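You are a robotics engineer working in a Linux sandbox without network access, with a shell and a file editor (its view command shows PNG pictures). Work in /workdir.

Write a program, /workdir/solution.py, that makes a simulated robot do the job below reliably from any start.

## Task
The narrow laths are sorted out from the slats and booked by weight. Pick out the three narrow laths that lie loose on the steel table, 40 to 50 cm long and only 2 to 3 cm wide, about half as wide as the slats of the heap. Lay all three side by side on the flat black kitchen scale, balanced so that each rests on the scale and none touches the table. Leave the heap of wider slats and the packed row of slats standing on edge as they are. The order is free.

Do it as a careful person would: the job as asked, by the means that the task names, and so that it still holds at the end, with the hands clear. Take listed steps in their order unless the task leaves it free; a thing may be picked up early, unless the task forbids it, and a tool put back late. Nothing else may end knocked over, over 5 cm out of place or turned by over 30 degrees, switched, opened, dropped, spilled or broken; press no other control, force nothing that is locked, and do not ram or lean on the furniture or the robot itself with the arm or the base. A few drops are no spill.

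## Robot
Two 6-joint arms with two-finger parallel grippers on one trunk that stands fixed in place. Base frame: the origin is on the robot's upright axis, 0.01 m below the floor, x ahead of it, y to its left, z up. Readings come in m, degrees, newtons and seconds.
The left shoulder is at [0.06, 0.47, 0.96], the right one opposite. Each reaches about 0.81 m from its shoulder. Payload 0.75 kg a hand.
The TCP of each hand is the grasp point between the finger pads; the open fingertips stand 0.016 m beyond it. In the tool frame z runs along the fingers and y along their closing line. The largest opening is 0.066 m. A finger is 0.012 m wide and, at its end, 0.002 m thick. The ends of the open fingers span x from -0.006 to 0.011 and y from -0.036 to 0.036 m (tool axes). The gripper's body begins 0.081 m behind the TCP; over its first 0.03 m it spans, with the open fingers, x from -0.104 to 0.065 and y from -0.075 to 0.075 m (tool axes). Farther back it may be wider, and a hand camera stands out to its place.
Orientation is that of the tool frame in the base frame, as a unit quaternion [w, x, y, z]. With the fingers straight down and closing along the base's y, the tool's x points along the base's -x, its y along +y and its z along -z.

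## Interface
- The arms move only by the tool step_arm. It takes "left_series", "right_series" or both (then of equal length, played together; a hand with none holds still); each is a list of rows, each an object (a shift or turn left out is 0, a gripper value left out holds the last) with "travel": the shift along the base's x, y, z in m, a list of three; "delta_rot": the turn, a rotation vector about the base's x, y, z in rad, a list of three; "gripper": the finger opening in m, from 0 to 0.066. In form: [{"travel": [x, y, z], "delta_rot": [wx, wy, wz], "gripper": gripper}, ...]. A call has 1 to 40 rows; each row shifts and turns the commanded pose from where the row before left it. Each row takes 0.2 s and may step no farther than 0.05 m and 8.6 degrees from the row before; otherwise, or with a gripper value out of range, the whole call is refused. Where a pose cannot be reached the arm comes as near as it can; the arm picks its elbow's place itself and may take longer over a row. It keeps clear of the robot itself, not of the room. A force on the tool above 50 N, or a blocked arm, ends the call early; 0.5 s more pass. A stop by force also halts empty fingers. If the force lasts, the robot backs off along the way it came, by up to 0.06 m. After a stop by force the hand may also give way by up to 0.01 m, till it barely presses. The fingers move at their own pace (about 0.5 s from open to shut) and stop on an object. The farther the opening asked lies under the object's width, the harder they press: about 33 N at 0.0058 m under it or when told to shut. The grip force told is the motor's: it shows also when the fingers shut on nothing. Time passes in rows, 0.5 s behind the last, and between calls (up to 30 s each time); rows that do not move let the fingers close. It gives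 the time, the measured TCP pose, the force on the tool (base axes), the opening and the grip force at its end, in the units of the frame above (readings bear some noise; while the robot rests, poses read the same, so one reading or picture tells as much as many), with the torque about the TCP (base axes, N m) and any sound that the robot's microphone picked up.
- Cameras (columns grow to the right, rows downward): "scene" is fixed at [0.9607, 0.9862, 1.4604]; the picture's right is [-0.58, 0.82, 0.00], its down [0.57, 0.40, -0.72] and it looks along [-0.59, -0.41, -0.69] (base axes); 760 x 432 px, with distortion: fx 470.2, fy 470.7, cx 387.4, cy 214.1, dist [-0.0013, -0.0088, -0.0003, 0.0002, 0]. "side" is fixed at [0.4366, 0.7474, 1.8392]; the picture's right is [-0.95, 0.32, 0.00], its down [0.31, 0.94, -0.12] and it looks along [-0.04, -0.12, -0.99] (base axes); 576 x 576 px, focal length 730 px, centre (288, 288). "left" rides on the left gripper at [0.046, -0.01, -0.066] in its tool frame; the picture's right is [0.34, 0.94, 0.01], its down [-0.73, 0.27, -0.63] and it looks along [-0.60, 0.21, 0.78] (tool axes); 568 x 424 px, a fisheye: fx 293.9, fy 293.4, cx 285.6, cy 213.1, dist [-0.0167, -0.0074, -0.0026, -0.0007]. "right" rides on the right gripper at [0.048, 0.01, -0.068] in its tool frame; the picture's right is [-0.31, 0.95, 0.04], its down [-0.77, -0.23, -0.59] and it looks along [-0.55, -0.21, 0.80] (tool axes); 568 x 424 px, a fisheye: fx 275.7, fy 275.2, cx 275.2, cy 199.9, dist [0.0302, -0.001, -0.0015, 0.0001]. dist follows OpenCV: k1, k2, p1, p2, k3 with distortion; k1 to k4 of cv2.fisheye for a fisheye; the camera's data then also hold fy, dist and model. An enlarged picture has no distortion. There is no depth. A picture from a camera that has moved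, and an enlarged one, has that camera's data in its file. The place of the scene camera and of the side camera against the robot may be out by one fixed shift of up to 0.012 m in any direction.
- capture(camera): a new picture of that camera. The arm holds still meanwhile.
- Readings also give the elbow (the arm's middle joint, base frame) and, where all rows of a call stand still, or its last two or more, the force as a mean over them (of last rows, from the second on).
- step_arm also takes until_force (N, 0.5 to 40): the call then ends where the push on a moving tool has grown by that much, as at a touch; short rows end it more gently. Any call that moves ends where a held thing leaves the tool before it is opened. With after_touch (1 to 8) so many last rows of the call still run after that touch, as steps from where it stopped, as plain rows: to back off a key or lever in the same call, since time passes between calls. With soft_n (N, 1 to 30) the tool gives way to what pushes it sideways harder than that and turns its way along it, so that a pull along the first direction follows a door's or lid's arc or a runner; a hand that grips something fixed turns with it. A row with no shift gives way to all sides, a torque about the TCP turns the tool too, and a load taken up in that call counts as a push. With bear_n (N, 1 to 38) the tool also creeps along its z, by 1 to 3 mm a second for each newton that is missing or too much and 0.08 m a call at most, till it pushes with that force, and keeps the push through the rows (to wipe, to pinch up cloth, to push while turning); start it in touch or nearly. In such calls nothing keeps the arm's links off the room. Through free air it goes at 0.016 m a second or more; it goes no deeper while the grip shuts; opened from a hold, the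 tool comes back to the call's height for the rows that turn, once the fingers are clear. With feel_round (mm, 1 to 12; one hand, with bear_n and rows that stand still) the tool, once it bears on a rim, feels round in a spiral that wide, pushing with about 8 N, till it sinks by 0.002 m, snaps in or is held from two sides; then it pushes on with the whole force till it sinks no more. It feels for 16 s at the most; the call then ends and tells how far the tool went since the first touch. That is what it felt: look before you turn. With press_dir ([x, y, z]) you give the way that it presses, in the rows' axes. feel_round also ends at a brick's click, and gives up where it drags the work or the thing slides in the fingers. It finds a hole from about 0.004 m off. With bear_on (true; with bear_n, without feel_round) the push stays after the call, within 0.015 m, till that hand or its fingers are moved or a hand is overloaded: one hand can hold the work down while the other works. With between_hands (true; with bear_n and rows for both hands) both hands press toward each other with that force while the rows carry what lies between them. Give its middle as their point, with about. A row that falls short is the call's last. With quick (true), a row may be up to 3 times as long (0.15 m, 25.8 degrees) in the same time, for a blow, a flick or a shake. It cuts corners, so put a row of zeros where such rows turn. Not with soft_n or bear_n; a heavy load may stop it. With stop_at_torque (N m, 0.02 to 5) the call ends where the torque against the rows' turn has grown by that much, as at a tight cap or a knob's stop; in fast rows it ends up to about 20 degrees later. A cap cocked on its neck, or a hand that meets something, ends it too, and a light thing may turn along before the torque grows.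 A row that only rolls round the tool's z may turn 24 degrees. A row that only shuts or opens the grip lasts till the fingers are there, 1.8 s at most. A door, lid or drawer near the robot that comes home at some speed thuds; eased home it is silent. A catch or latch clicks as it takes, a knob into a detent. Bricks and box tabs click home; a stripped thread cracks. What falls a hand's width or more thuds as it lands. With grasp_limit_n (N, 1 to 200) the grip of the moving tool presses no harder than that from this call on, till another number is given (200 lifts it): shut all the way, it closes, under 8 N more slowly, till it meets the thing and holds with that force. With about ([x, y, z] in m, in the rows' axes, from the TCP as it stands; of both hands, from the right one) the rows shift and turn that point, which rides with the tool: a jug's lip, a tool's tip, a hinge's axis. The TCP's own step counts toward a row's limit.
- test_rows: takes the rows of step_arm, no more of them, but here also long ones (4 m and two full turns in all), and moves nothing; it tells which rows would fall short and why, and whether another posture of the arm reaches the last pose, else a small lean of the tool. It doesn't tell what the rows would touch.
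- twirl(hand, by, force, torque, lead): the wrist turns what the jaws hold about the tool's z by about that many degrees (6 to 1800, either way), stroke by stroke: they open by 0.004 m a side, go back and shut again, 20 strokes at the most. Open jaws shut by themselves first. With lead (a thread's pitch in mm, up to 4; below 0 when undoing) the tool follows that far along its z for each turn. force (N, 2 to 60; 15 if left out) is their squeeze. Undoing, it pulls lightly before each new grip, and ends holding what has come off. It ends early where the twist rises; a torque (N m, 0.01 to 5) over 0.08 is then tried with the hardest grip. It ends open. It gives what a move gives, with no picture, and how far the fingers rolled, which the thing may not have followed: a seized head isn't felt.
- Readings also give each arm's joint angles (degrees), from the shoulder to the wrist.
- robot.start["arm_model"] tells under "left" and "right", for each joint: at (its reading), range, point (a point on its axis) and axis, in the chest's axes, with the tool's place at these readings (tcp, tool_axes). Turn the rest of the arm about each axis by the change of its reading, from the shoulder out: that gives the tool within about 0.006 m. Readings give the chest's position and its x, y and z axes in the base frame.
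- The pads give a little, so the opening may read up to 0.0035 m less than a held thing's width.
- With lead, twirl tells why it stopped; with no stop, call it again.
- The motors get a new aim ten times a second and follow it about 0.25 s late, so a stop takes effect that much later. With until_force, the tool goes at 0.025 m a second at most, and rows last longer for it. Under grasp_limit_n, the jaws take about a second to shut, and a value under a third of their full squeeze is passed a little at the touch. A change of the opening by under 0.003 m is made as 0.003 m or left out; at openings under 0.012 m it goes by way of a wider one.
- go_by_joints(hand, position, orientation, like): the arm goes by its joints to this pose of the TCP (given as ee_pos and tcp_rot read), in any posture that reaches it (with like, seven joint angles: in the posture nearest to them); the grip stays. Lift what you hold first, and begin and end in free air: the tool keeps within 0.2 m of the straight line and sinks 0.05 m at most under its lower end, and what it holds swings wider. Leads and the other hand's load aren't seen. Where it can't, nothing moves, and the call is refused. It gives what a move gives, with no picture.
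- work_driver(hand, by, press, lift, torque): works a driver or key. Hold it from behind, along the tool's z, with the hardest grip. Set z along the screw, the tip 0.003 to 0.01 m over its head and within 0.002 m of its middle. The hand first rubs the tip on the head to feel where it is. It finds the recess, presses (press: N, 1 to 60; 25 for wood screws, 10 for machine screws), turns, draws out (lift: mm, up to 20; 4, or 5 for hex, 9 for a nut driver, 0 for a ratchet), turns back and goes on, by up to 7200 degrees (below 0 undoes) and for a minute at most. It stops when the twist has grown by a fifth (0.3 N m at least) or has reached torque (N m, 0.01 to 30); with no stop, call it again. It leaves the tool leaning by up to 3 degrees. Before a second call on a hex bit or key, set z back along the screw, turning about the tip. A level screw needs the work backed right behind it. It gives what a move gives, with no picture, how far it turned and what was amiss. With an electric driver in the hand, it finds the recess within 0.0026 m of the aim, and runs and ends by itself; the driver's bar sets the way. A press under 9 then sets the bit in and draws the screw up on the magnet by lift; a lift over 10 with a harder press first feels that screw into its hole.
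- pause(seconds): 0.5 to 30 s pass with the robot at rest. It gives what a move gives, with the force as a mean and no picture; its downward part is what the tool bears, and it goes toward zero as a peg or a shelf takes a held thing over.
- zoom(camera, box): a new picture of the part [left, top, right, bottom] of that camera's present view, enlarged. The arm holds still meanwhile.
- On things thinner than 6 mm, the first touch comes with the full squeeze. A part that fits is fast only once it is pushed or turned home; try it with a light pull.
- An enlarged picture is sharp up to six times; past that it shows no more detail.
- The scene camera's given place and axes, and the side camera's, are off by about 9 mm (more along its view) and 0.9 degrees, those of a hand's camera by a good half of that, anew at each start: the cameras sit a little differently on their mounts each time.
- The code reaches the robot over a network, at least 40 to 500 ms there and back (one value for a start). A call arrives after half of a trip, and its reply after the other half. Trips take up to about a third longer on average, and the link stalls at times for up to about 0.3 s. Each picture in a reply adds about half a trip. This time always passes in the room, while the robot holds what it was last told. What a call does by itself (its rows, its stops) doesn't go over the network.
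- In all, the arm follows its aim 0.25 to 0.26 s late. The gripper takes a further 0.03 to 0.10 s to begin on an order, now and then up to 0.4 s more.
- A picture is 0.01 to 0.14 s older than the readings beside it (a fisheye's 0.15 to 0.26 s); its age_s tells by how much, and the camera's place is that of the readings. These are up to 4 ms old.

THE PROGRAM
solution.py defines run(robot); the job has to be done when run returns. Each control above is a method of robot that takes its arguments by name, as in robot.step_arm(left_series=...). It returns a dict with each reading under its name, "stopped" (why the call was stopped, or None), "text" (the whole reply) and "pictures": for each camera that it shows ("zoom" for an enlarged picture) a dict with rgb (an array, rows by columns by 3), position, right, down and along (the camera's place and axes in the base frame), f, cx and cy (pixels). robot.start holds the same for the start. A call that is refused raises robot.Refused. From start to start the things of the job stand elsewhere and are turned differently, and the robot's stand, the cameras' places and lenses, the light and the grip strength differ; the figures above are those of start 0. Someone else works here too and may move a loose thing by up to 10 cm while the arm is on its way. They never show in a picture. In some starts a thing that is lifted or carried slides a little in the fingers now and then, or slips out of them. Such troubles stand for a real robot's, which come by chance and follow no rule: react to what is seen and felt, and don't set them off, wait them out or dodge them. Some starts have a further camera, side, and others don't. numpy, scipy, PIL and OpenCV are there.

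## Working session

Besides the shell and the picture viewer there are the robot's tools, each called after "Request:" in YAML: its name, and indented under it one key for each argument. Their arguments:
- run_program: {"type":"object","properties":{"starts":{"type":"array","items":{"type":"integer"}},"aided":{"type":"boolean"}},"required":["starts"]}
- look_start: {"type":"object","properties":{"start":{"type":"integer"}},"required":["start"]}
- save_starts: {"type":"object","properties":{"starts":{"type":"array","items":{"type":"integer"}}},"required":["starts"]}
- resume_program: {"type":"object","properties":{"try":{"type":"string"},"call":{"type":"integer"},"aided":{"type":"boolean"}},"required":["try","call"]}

Start 0 reads:
time_s: 0.0
left_ee_pos: [0.3088, 0.4436, 1.0308]
left_tcp_rot: [-0.003, 0.0, 1.0, 0.0]
left_force: [-0.7, -0.6, -0.5]
left_ft_torque: [0.0, 0.06, 0.0]
left_width: 0.066
left_grasp_force: 0.1
left_joint angles: [6.0, -20.0, 0.0, 116.1, 0.1, 84.4, 5.9]
left_elbow: [0.014, 0.4748, 1.262]
right_ee_pos: [0.2878, 0.0242, 0.9608]
right_tcp_rot: [-0.004, -0.001, 1.0, -0.008]
right_force: [-0.6, -1.4, 0.4]
right_ft_torque: [0.06, -0.06, -0.02]
right_width: 0.066
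right_grasp_force: 0.0
right_joint angles: [65.2, 43.0, 0.0, 42.8, 0.0, 95.1, 65.1]
right_elbow: [0.164, -0.2448, 1.1391]
chest position: [-0.0, 0.0001, 0.9601]
chest axes: [[1.0, 0.0, 0.0], [0.0, 1.0, 0.0], [0.0, 0.0, 1.0]]
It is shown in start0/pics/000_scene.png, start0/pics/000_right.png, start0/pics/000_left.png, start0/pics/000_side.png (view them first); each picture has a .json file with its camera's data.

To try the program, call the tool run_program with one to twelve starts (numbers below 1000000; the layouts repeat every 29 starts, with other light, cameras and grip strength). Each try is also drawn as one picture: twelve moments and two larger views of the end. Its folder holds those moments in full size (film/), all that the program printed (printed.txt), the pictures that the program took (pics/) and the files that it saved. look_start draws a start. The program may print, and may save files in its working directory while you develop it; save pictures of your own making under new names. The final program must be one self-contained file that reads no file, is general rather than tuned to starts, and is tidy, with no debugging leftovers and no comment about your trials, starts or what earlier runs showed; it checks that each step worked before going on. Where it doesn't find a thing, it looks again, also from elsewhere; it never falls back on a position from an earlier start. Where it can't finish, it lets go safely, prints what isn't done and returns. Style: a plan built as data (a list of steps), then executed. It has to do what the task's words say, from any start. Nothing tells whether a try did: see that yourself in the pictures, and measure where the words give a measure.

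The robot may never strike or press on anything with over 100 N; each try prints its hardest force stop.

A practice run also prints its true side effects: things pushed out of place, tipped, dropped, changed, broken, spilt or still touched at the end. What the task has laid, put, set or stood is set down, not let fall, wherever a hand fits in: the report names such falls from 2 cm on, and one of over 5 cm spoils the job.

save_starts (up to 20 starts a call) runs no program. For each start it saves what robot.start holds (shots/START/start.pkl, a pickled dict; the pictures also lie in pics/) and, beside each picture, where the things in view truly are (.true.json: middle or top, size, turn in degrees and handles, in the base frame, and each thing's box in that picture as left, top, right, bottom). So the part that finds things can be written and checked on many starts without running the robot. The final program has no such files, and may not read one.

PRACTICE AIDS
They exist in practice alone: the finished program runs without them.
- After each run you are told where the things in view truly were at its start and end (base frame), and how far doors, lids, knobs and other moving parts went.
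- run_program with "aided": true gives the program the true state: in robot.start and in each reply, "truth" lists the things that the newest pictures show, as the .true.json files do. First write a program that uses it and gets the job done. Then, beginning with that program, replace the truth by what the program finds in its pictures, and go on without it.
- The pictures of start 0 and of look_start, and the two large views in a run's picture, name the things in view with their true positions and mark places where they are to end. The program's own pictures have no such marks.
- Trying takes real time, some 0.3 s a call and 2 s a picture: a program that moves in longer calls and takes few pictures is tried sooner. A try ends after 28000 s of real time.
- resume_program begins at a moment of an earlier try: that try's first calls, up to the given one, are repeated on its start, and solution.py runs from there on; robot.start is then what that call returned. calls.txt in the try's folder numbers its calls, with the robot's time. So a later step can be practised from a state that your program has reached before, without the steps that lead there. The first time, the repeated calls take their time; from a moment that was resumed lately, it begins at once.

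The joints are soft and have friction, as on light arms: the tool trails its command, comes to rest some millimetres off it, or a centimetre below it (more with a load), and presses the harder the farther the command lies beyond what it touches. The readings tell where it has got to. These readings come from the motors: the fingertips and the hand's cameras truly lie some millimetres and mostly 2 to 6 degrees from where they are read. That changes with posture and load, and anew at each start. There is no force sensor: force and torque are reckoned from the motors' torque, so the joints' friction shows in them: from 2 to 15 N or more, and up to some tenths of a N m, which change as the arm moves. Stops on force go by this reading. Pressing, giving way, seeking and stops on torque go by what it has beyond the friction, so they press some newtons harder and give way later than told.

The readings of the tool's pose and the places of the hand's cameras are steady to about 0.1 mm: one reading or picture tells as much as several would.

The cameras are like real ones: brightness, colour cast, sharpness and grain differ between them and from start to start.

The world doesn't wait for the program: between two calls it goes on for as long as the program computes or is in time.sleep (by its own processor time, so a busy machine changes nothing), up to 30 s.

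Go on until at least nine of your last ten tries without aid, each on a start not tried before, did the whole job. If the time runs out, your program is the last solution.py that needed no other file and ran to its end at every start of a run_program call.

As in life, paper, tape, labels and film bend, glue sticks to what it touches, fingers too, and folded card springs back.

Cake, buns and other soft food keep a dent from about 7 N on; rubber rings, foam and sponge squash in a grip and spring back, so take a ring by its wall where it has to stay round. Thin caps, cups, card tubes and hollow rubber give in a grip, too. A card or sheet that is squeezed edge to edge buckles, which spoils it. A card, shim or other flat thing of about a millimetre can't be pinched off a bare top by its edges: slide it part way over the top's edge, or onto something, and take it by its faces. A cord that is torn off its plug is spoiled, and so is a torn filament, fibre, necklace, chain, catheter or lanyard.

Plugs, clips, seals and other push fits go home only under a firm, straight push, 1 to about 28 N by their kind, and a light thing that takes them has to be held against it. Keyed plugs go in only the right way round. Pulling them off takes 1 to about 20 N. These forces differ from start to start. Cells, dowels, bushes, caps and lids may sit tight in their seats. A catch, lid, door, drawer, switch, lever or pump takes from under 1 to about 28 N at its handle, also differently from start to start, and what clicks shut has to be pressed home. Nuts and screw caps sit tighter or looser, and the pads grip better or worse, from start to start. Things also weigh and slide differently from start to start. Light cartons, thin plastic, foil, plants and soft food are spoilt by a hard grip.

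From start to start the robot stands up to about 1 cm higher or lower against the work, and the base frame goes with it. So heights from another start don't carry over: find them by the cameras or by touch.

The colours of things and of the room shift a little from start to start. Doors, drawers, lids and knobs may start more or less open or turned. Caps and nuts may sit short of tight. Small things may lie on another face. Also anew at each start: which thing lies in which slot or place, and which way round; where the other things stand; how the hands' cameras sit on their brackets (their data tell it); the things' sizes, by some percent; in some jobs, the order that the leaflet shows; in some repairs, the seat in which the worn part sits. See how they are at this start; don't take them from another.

```bash
cd /workdir && ls -laR . | head -50 && cat start0/pics/*.json && nproc && python3 -c "import cv2, scipy, numpy; print(cv2.__version__, scipy.__version__, numpy.__version__)"
```

```text
.:
total 16
drwxr-xr-x  4 agent agent 4096 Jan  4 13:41 .
drwxr-xr-x 22 root  root  4096 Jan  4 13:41 ..
drwxr-xr-x  2 agent agent 4096 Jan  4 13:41 pics
drwxr-xr-x  3 agent agent 4096 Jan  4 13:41 start0

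./pics:
total 8
drwxr-xr-x 2 agent agent 4096 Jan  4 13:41 .
drwxr-xr-x 4 agent agent 4096 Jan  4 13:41 ..

./start0:
total 12
drwxr-xr-x 3 agent agent 4096 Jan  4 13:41 .
drwxr-xr-x 4 agent agent 4096 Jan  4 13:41 ..
drwxr-xr-x 2 agent agent 4096 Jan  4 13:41 pics

./start0/pics:
total 1664
drwxr-xr-x 2 agent agent   4096 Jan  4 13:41 .
drwxr-xr-x 3 agent agent   4096 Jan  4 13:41 ..
-rw-r--r-- 1 agent agent    276 Jan  1  1970 000_left.json
-rw-r--r-- 1 agent agent 337918 Jan  1  1970 000_left.png
-rw-r--r-- 1 agent agent    274 Jan  1  1970 000_right.json
-rw-r--r-- 1 agent agent 303534 Jan  1  1970 000_right.png
-rw-r--r-- 1 agent agent    278 Jan  1  1970 000_scene.json
-rw-r--r-- 1 agent agent 495593 Jan  1  1970 000_scene.png
-rw-r--r-- 1 agent agent    198 Jan  1  1970 000_side.json
-rw-r--r-- 1 agent agent 533066 Jan  1  1970 000_side.png
{"position": [0.2624, 0.4339, 1.0966], "right": [-0.3404, 0.9403, -0.0076], "down": [0.7305, 0.2695, 0.6274], "along": [0.592, 0.208, -0.7786], "f": 293.9, "cx": 285.6, "cy": 213.1, "fy": 293.4, "dist": [-0.0167, -0.0074, -0.0026, -0.0007], "model": "fisheye", "age_s": 0.237}{"position": [0.2395, 0.0349, 1.0305], "right": [0.3076, 0.9502, -0.05], "down": [0.7765, -0.2203, 0.5902], "along": [0.5499, -0.2204, -0.8056], "f": 275.7, "cx": 275.2, "cy": 199.9, "fy": 275.2, "dist": [0.0302, -0.001, -0.0015, 0.0001], "model": "fisheye", "age_s": 0.231}{"position": [0.9607, 0.9862, 1.4604], "right": [-0.5754, 0.8179, 0.0], "down": [0.5666, 0.3986, -0.7212], "along": [-0.5899, -0.4149, -0.6927], "f": 470.2, "cx": 387.4, "cy": 214.1, "fy": 470.7, "dist": [-0.0013, -0.0088, -0.0003, 0.0002, 0], "model": "radial", "age_s": 0.083}{"position": [0.4366, 0.7474, 1.8392], "right": [-0.9488, 0.3159, 0.0], "down": [0.3135, 0.9417, -0.1219], "along":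 [-0.0385, -0.1157, -0.9925], "f": 730.5, "cx": 288.0, "cy": 288.0, "age_s": 0.072}2
4.12.0 1.16.1 2.3.5
```

View /workdir/start0/pics/000_scene.png

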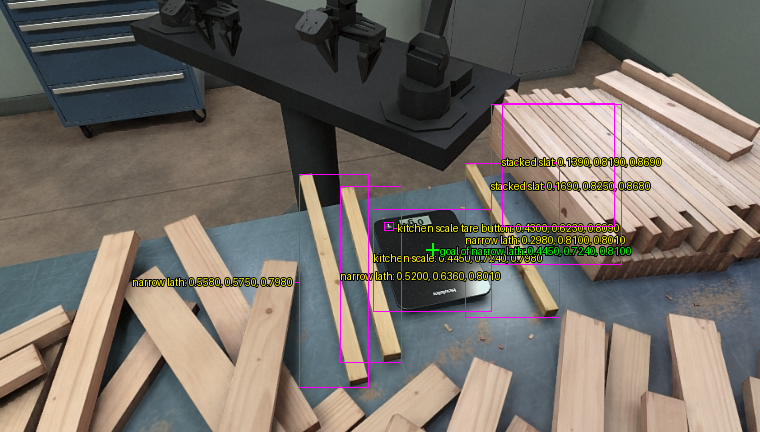

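View /workdir/start0/pics/000_side.png

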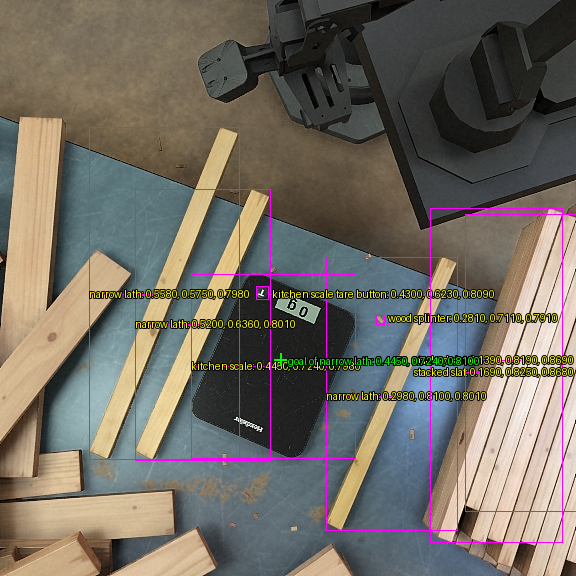

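View /workdir/start0/pics/000_left.png

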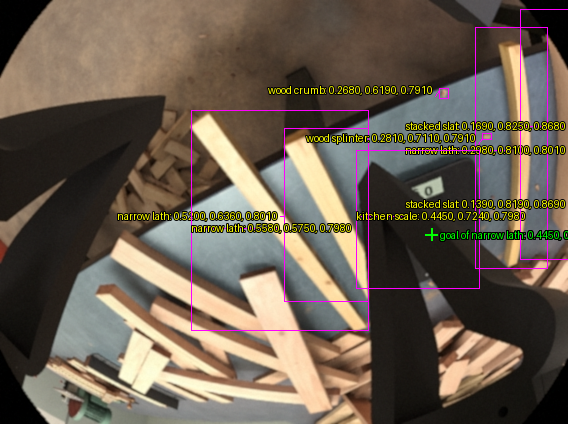

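View /workdir/start0/pics/000_right.png

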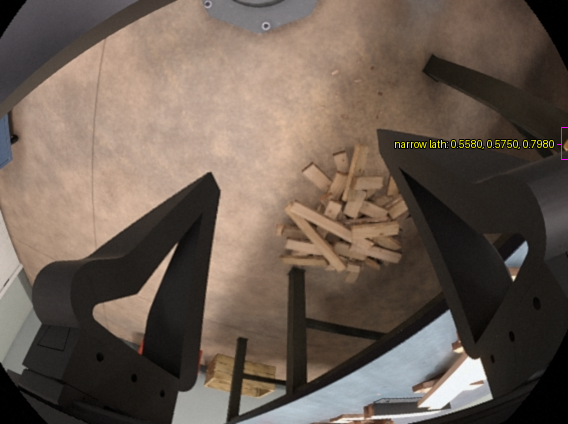

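Request:
save_starts:
  starts: [0,1,2,3,4,5,6,7,8,9,10,11,12,13,14,15,16,17,18,19]

```text
shots/0: start.pkl, pics/000_scene.true.json, pics/000_right.true.json, pics/000_left.true.json, pics/000_side.true.json
shots/1: start.pkl, pics/000_scene.true.json, pics/000_right.true.json, pics/000_left.true.json, pics/000_side.true.json
shots/2: start.pkl, pics/000_scene.true.json, pics/000_right.true.json, pics/000_left.true.json, pics/000_side.true.json
shots/3: start.pkl, pics/000_scene.true.json, pics/000_right.true.json, pics/000_left.true.json, pics/000_side.true.json
shots/4: start.pkl, pics/000_scene.true.json, pics/000_right.true.json, pics/000_left.true.json, pics/000_side.true.json
shots/5: start.pkl, pics/000_scene.true.json, pics/000_right.true.json, pics/000_left.true.json, pics/000_side.true.json
shots/6: start.pkl, pics/000_scene.true.json, pics/000_right.true.json, pics/000_left.true.json, pics/000_side.true.json
shots/7: start.pkl, pics/000_scene.true.json, pics/000_right.true.json, pics/000_left.true.json, pics/000_side.true.json
shots/8: start.pkl, pics/000_scene.true.json, pics/000_right.true.json, pics/000_left.true.json, pics/000_side.true.json
shots/9: start.pkl, pics/000_scene.true.json, pics/000_right.true.json, pics/000_left.true.json, pics/000_side.true.json
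shots/10: start.pkl, pics/000_scene.true.json, pics/000_right.true.json, pics/000_left.true.json, pics/000_side.true.json
shots/11: start.pkl, pics/000_scene.true.json, pics/000_right.true.json, pics/000_left.true.json, pics/000_side.true.json
shots/12: start.pkl, pics/000_scene.true.json, pics/000_right.true.json, pics/000_left.true.json, pics/000_side.true.json
shots/13: start.pkl, pics/000_scene.true.json, pics/000_right.true.json, pics/000_left.true.json, pics/000_side.true.json
shots/14: start.pkl, pics/000_scene.true.json, pics/000_right.true.json, pics/000_left.true.json, pics/000_side.true.json
shots/15: start.pkl, pics/000_scene.true.json, pics/000_right.true.json, pics/000_left.true.json, pics/000_side.true.json
shots/16: start.pkl, pics/000_scene.true.json, pics/000_right.true.json, pics/000_left.true.json, pics/000_side.true.json
shots/17: start.pkl, pics/000_scene.true.json, pics/000_right.true.json, pics/000_left.true.json, pics/000_side.true.json
shots/18: start.pkl, pics/000_scene.true.json, pics/000_right.true.json, pics/000_left.true.json, pics/000_side.true.json
shots/19: start.pkl, pics/000_scene.true.json, pics/000_right.true.json, pics/000_left.true.json, pics/000_side.true.json
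```

```bash
cd /workdir && ls -R shots/0 shots/1 && cat shots/0/pics/000_scene.true.json && echo && cat shots/0/pics/000_side.true.json && python3 -c "
import pickle
d=pickle.load(open('shots/0/start.pkl','rb'))
for k,v in d.items():
    if k=='pictures':
        for c,p in v.items():
            print(c,{a:(b if a!='rgb' else (b.shape,b.dtype)) for a,b in p.items()})
    else: print(k,repr(v))
"
```

```text
shots/0:
pics
start.pkl

shots/0/pics:
000_left.json
000_left.png
000_left.true.json
000_right.json
000_right.png
000_right.true.json
000_scene.json
000_scene.png
000_scene.true.json
000_side.json
000_side.png
000_side.true.json

shots/1:
pics
start.pkl

shots/1/pics:
000_left.json
000_left.png
000_left.true.json
000_right.json
000_right.png
000_right.true.json
000_scene.json
000_scene.png
000_scene.true.json
000_side.json
000_side.png
000_side.true.json
{"time_s": 0.0, "things": [{"name": "narrow lath", "centre": [0.298, 0.81, 0.801], "size": [0.406, 0.022, 0.021], "yaw": 47.0, "tilt": 0, "foot_top_z": [0.789, 0.814], "box": [465, 163, 559, 317]}, {"name": "kitchen scale", "centre": [0.445, 0.724, 0.798], "size": [0.17, 0.22, 0.018], "yaw": -41.0, "tilt": 0, "foot_top_z": [0.789, 0.807], "box": [373, 209, 491, 311]}, {"name": "narrow lath", "centre": [0.52, 0.636, 0.801], "size": [0.405, 0.028, 0.022], "yaw": 49.0, "tilt": 0, "foot_top_z": [0.789, 0.812], "box": [340, 186, 401, 362]}, {"name": "narrow lath", "centre": [0.558, 0.575, 0.798], "size": [0.5, 0.028, 0.017], "yaw": 51.0, "tilt": 0, "foot_top_z": [0.789, 0.807], "box": [299, 174, 368, 387]}, {"name": "wood crumb", "centre": [0.268, 0.619, 0.791], "size": [0.009, 0.006, 0.003], "yaw": 10.0, "tilt": 0, "foot_top_z": [0.789, 0.792]}, {"name": "kitchen scale tare button", "centre": [0.43, 0.623, 0.809], "handles":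 [[0.43, 0.623, 0.81]], "moves": "slides", "axis": [0.0, 0.0, -1.0], "now": -0.0, "shut_open": [0.0, 0.002], "box": [384, 222, 393, 230]}, {"name": "wood splinter", "centre": [0.281, 0.711, 0.791], "size": [0.012, 0.006, 0.003], "yaw": -65.0, "tilt": 0, "foot_top_z": [0.789, 0.792]}, {"name": "stacked slat", "centre": [0.169, 0.825, 0.868], "size": [0.45, 0.019, 0.052], "yaw": 51.0, "tilt": 0, "foot_top_z": [0.841, 0.894], "box": [491, 104, 621, 264]}, {"name": "stacked slat", "centre": [0.139, 0.819, 0.869], "size": [0.402, 0.018, 0.054], "yaw": 51.0, "tilt": 0, "foot_top_z": [0.841, 0.896], "box": [502, 103, 614, 226]}]}
{"time_s": 0.0, "things": [{"name": "narrow lath", "centre": [0.298, 0.81, 0.801], "size": [0.406, 0.022, 0.021], "yaw": 47.0, "tilt": 0, "foot_top_z": [0.789, 0.814], "box": [326, 257, 457, 530]}, {"name": "kitchen scale", "centre": [0.445, 0.724, 0.798], "size": [0.17, 0.22, 0.018], "yaw": -41.0, "tilt": 0, "foot_top_z": [0.789, 0.807], "box": [191, 274, 355, 458]}, {"name": "narrow lath", "centre": [0.52, 0.636, 0.801], "size": [0.405, 0.028, 0.022], "yaw": 49.0, "tilt": 0, "foot_top_z": [0.789, 0.812], "box": [135, 189, 270, 460]}, {"name": "narrow lath", "centre": [0.558, 0.575, 0.798], "size": [0.5, 0.028, 0.017], "yaw": 51.0, "tilt": 0, "foot_top_z": [0.789, 0.807], "box": [89, 127, 239, 459]}, {"name": "wood crumb", "centre": [0.268, 0.619, 0.791], "size": [0.009, 0.006, 0.003], "yaw": 10.0, "tilt": 0, "foot_top_z": [0.789, 0.792]}, {"name": "kitchen scale tare button", "centre": [0.43, 0.623, 0.809], "handles": [[0.43, 0.623, 0.81]], "moves": "slides", "axis": [0.0, 0.0, -1.0], "now": -0.0, "shut_open": [0.0, 0.002], "box": [256, 286, 268, 299]}, {"name": "wood splinter", "centre": [0.281, 0.711, 0.791], "size": [0.012, 0.006, 0.003], "yaw": -65.0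, "tilt": 0, "foot_top_z": [0.789, 0.792], "box": [376, 315, 384, 324]}, {"name": "stacked slat", "centre": [0.169, 0.825, 0.868], "size": [0.45, 0.019, 0.052], "yaw": 51.0, "tilt": 0, "foot_top_z": [0.841, 0.894], "box": [430, 208, 562, 542]}, {"name": "stacked slat", "centre": [0.139, 0.819, 0.869], "size": [0.402, 0.018, 0.054], "yaw": 51.0, "tilt": 0, "foot_top_z": [0.841, 0.896], "box": [465, 214, 576, 511]}]}stopped None
text 'time_s: 0.0\nleft_ee_pos: [0.3088, 0.4436, 1.0308]\nleft_tcp_rot: [-0.003, 0.0, 1.0, 0.0]\nleft_force: [-0.7, -0.6, -0.5]\nleft_ft_torque: [0.0, 0.06, 0.0]\nleft_width: 0.066\nleft_grasp_force: 0.1\nleft_joint angles: [6.0, -20.0, 0.0, 116.1, 0.1, 84.4, 5.9]\nleft_elbow: [0.014, 0.4748, 1.262]\nright_ee_pos: [0.2878, 0.0242, 0.9608]\nright_tcp_rot: [-0.004, -0.001, 1.0, -0.008]\nright_force: [-0.6, -1.4, 0.4]\nright_ft_torque: [0.06, -0.06, -0.02]\nright_width: 0.066\nright_grasp_force: 0.0\nright_joint angles: [65.2, 43.0, 0.0, 42.8, 0.0, 95.1, 65.1]\nright_elbow: [0.164, -0.2448, 1.1391]\nchest position: [-0.0, 0.0001, 0.9601]\nchest axes: [[1.0, 0.0, 0.0], [0.0, 1.0, 0.0], [0.0, 0.0, 1.0]]'
time_s 0.0
left_ee_pos [0.3088, 0.4436, 1.0308]
left_tcp_rot [-0.003, 0.0, 1.0, 0.0]
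left_force [-0.7, -0.6, -0.5]
left_ft_torque [0.0, 0.06, 0.0]
left_width 0.066
left_grasp_force 0.1
left_joint angles [6.0, -20.0, 0.0, 116.1, 0.1, 84.4, 5.9]
left_elbow [0.014, 0.4748, 1.262]
right_ee_pos [0.2878, 0.0242, 0.9608]
right_tcp_rot [-0.004, -0.001, 1.0, -0.008]
right_force [-0.6, -1.4, 0.4]
right_ft_torque [0.06, -0.06, -0.02]
right_width 0.066
right_grasp_force 0.0
right_joint angles [65.2, 43.0, 0.0, 42.8, 0.0, 95.1, 65.1]
right_elbow [0.164, -0.2448, 1.1391]
chest position [-0.0, 0.0001, 0.9601]
chest axes [[1.0, 0.0, 0.0], [0.0, 1.0, 0.0], [0.0, 0.0, 1.0]]
scene {'position': array([0.9607, 0.9862, 1.4604]), 'right': array([-0.5754,  0.8179,  0.    ]), 'down': array([ 0.5666,  0.3986, -0.7212]), 'along': array([-0.5899, -0.4149, -0.6927]), 'f': 470.2, 'cx': 387.4, 'cy': 214.1, 'fy': 470.7, 'dist': array([-0.0013, -0.0088, -0.0003,  0.0002,  0.    ]), 'model': 'radial', 'age_s': 0.083, 'rgb': ((432, 760, 3), dtype('uint8'))}
right {'position': array([0.2395, 0.0349, 1.0305]), 'right': array([ 0.3076,  0.9502, -0.05  ]), 'down': array([ 0.7765, -0.2203,  0.5902]), 'along': array([ 0.5499, -0.2204, -0.8056]), 'f': 275.7, 'cx': 275.2, 'cy': 199.9, 'fy': 275.2, 'dist': array([ 0.0302, -0.001 , -0.0015,  0.0001]), 'model': 'fisheye', 'age_s': 0.231, 'rgb': ((424, 568, 3), dtype('uint8'))}
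left {'position': array([0.2624, 0.4339, 1.0966]), 'right': array([-0.3404,  0.9403, -0.0076]), 'down': array([0.7305, 0.2695, 0.6274]), 'along': array([ 0.592 ,  0.208 , -0.7786]), 'f': 293.9, 'cx': 285.6, 'cy': 213.1, 'fy': 293.4, 'dist': array([-0.0167, -0.0074, -0.0026, -0.0007]), 'model': 'fisheye', 'age_s': 0.237, 'rgb': ((424, 568, 3), dtype('uint8'))}
side {'position': array([0.4366, 0.7474, 1.8392]), 'right': array([-0.9488,  0.3159,  0.    ]), 'down': array([ 0.3135,  0.9417, -0.1219]), 'along': array([-0.0385, -0.1157, -0.9925]), 'f': 730.5, 'cx': 288.0, 'cy': 288.0, 'age_s': 0.072, 'rgb': ((576, 576, 3), dtype('uint8'))}
arm_model {'left': {'at': [6.01, -19.99, 0.0, 116.05, 0.06, 84.41, 5.93], 'range': [[-175.0, 175.0], [-104.0, 70.0], [0.0, 0.0], [2.0, 178.0], [-175.0, 175.0], [-105.0, 126.0], [-175.0, 175.0]], 'point': [[0.06, 0.47, -0.048], [0.06, 0.47, 0.0], [0.06, 0.47, 0.0], [0.0137, 0.4749, 0.3023], [0.2115, 0.4541, 0.2811], [0.3104, 0.4437, 0.2706], [0.3095, 0.4436, 0.1658]], 'axis': [[0.0, 0.0, -1.0], [0.1046, 0.9945, 0.0], [0.0, 0.0, 0.0], [0.1046, 0.9945, 0.0], [-0.9889, 0.1041, 0.1057], [0.1045, 0.9945, -0.0011], [0.0084, 0.0002, 1.0]], 'slides': [False, False, False, False, False, False, False], 'tcp': [0.3088, 0.4436, 0.0708], 'tool_axes': [[-1.0, 0.0004, 0.0076], [0.0004, 1.0, -0.0002], [-0.0076, -0.0002, -1.0]]}, 'right': {'at': [65.25, 43.01, 0.0, 42.85, 0.03, 95.1, 65.09], 'range': [[-175.0, 175.0], [-104.0, 70.0], [0.0, 0.0], [2.0, 178.0], [-175.0, 175.0], [-105.0, 126.0], [-175.0, 175.0]], 'point': [[0.06, -0.47, -0.0481], [0.06, -0.47, 0.0], [0.06, -0.47, 0.0], [0.1639, -0.2446, 0.1787], [0.2474, -0.0634, 0.1932], [0.2892, 0.0271, 0.2004], [0.2884, 0.0256, 0.0957]], 'axis': [[0.0, 0.0, 1.0], [-0.9081, 0.4187, 0.0], [0.0, 0.0, 0.0], [-0.9081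, 0.4187, 0.0], [0.4176, 0.9058, 0.0722], [-0.9082, 0.4186, 0.0005], [-0.0075, -0.015, -0.9999]], 'slides': [False, False, False, False, False, False, False], 'tcp': [0.2878, 0.0241, 0.0007], 'tool_axes': [[-1.0, -0.0019, 0.0067], [-0.002, 0.9999, -0.015], [-0.0067, -0.015, -0.9999]]}}
```

Request:
save_starts:
  starts: [20,21,22,23,24,25,26,27,28,29,30,31,32,33,34,35,36,37,38,39]

```text
shots/20: start.pkl, pics/000_scene.true.json, pics/000_right.true.json, pics/000_left.true.json, pics/000_side.true.json
shots/21: start.pkl, pics/000_scene.true.json, pics/000_right.true.json, pics/000_left.true.json, pics/000_side.true.json
shots/22: start.pkl, pics/000_scene.true.json, pics/000_right.true.json, pics/000_left.true.json, pics/000_side.true.json
shots/23: start.pkl, pics/000_scene.true.json, pics/000_right.true.json, pics/000_left.true.json, pics/000_side.true.json
shots/24: start.pkl, pics/000_scene.true.json, pics/000_right.true.json, pics/000_left.true.json, pics/000_side.true.json
shots/25: start.pkl, pics/000_scene.true.json, pics/000_right.true.json, pics/000_left.true.json, pics/000_side.true.json
shots/26: start.pkl, pics/000_scene.true.json, pics/000_right.true.json, pics/000_left.true.json, pics/000_side.true.json
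shots/27: start.pkl, pics/000_scene.true.json, pics/000_right.true.json, pics/000_left.true.json, pics/000_side.true.json
shots/28: start.pkl, pics/000_scene.true.json, pics/000_right.true.json, pics/000_left.true.json, pics/000_side.true.json
shots/29: start.pkl, pics/000_scene.true.json, pics/000_right.true.json, pics/000_left.true.json, pics/000_side.true.json
shots/30: start.pkl, pics/000_scene.true.json, pics/000_right.true.json, pics/000_left.true.json, pics/000_side.true.json
shots/31: start.pkl, pics/000_scene.true.json, pics/000_right.true.json, pics/000_left.true.json, pics/000_side.true.json
shots/32: start.pkl, pics/000_scene.true.json, pics/000_right.true.json, pics/000_left.true.json, pics/000_side.true.json
shots/33: start.pkl, pics/000_scene.true.json, pics/000_right.true.json, pics/000_left.true.json, pics/000_side.true.json
shots/34: start.pkl, pics/000_scene.true.json, pics/000_right.true.json, pics/000_left.true.json, pics/000_side.true.json
shots/35: start.pkl, pics/000_scene.true.json, pics/000_right.true.json, pics/000_left.true.json, pics/000_side.true.json
shots/36: start.pkl, pics/000_scene.true.json, pics/000_right.true.json, pics/000_left.true.json, pics/000_side.true.json
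shots/37: start.pkl, pics/000_scene.true.json, pics/000_right.true.json, pics/000_left.true.json, pics/000_side.true.json
shots/38: start.pkl, pics/000_scene.true.json, pics/000_right.true.json, pics/000_left.true.json, pics/000_side.true.json
shots/39: start.pkl, pics/000_scene.true.json, pics/000_right.true.json, pics/000_left.true.json, pics/000_side.true.json
```

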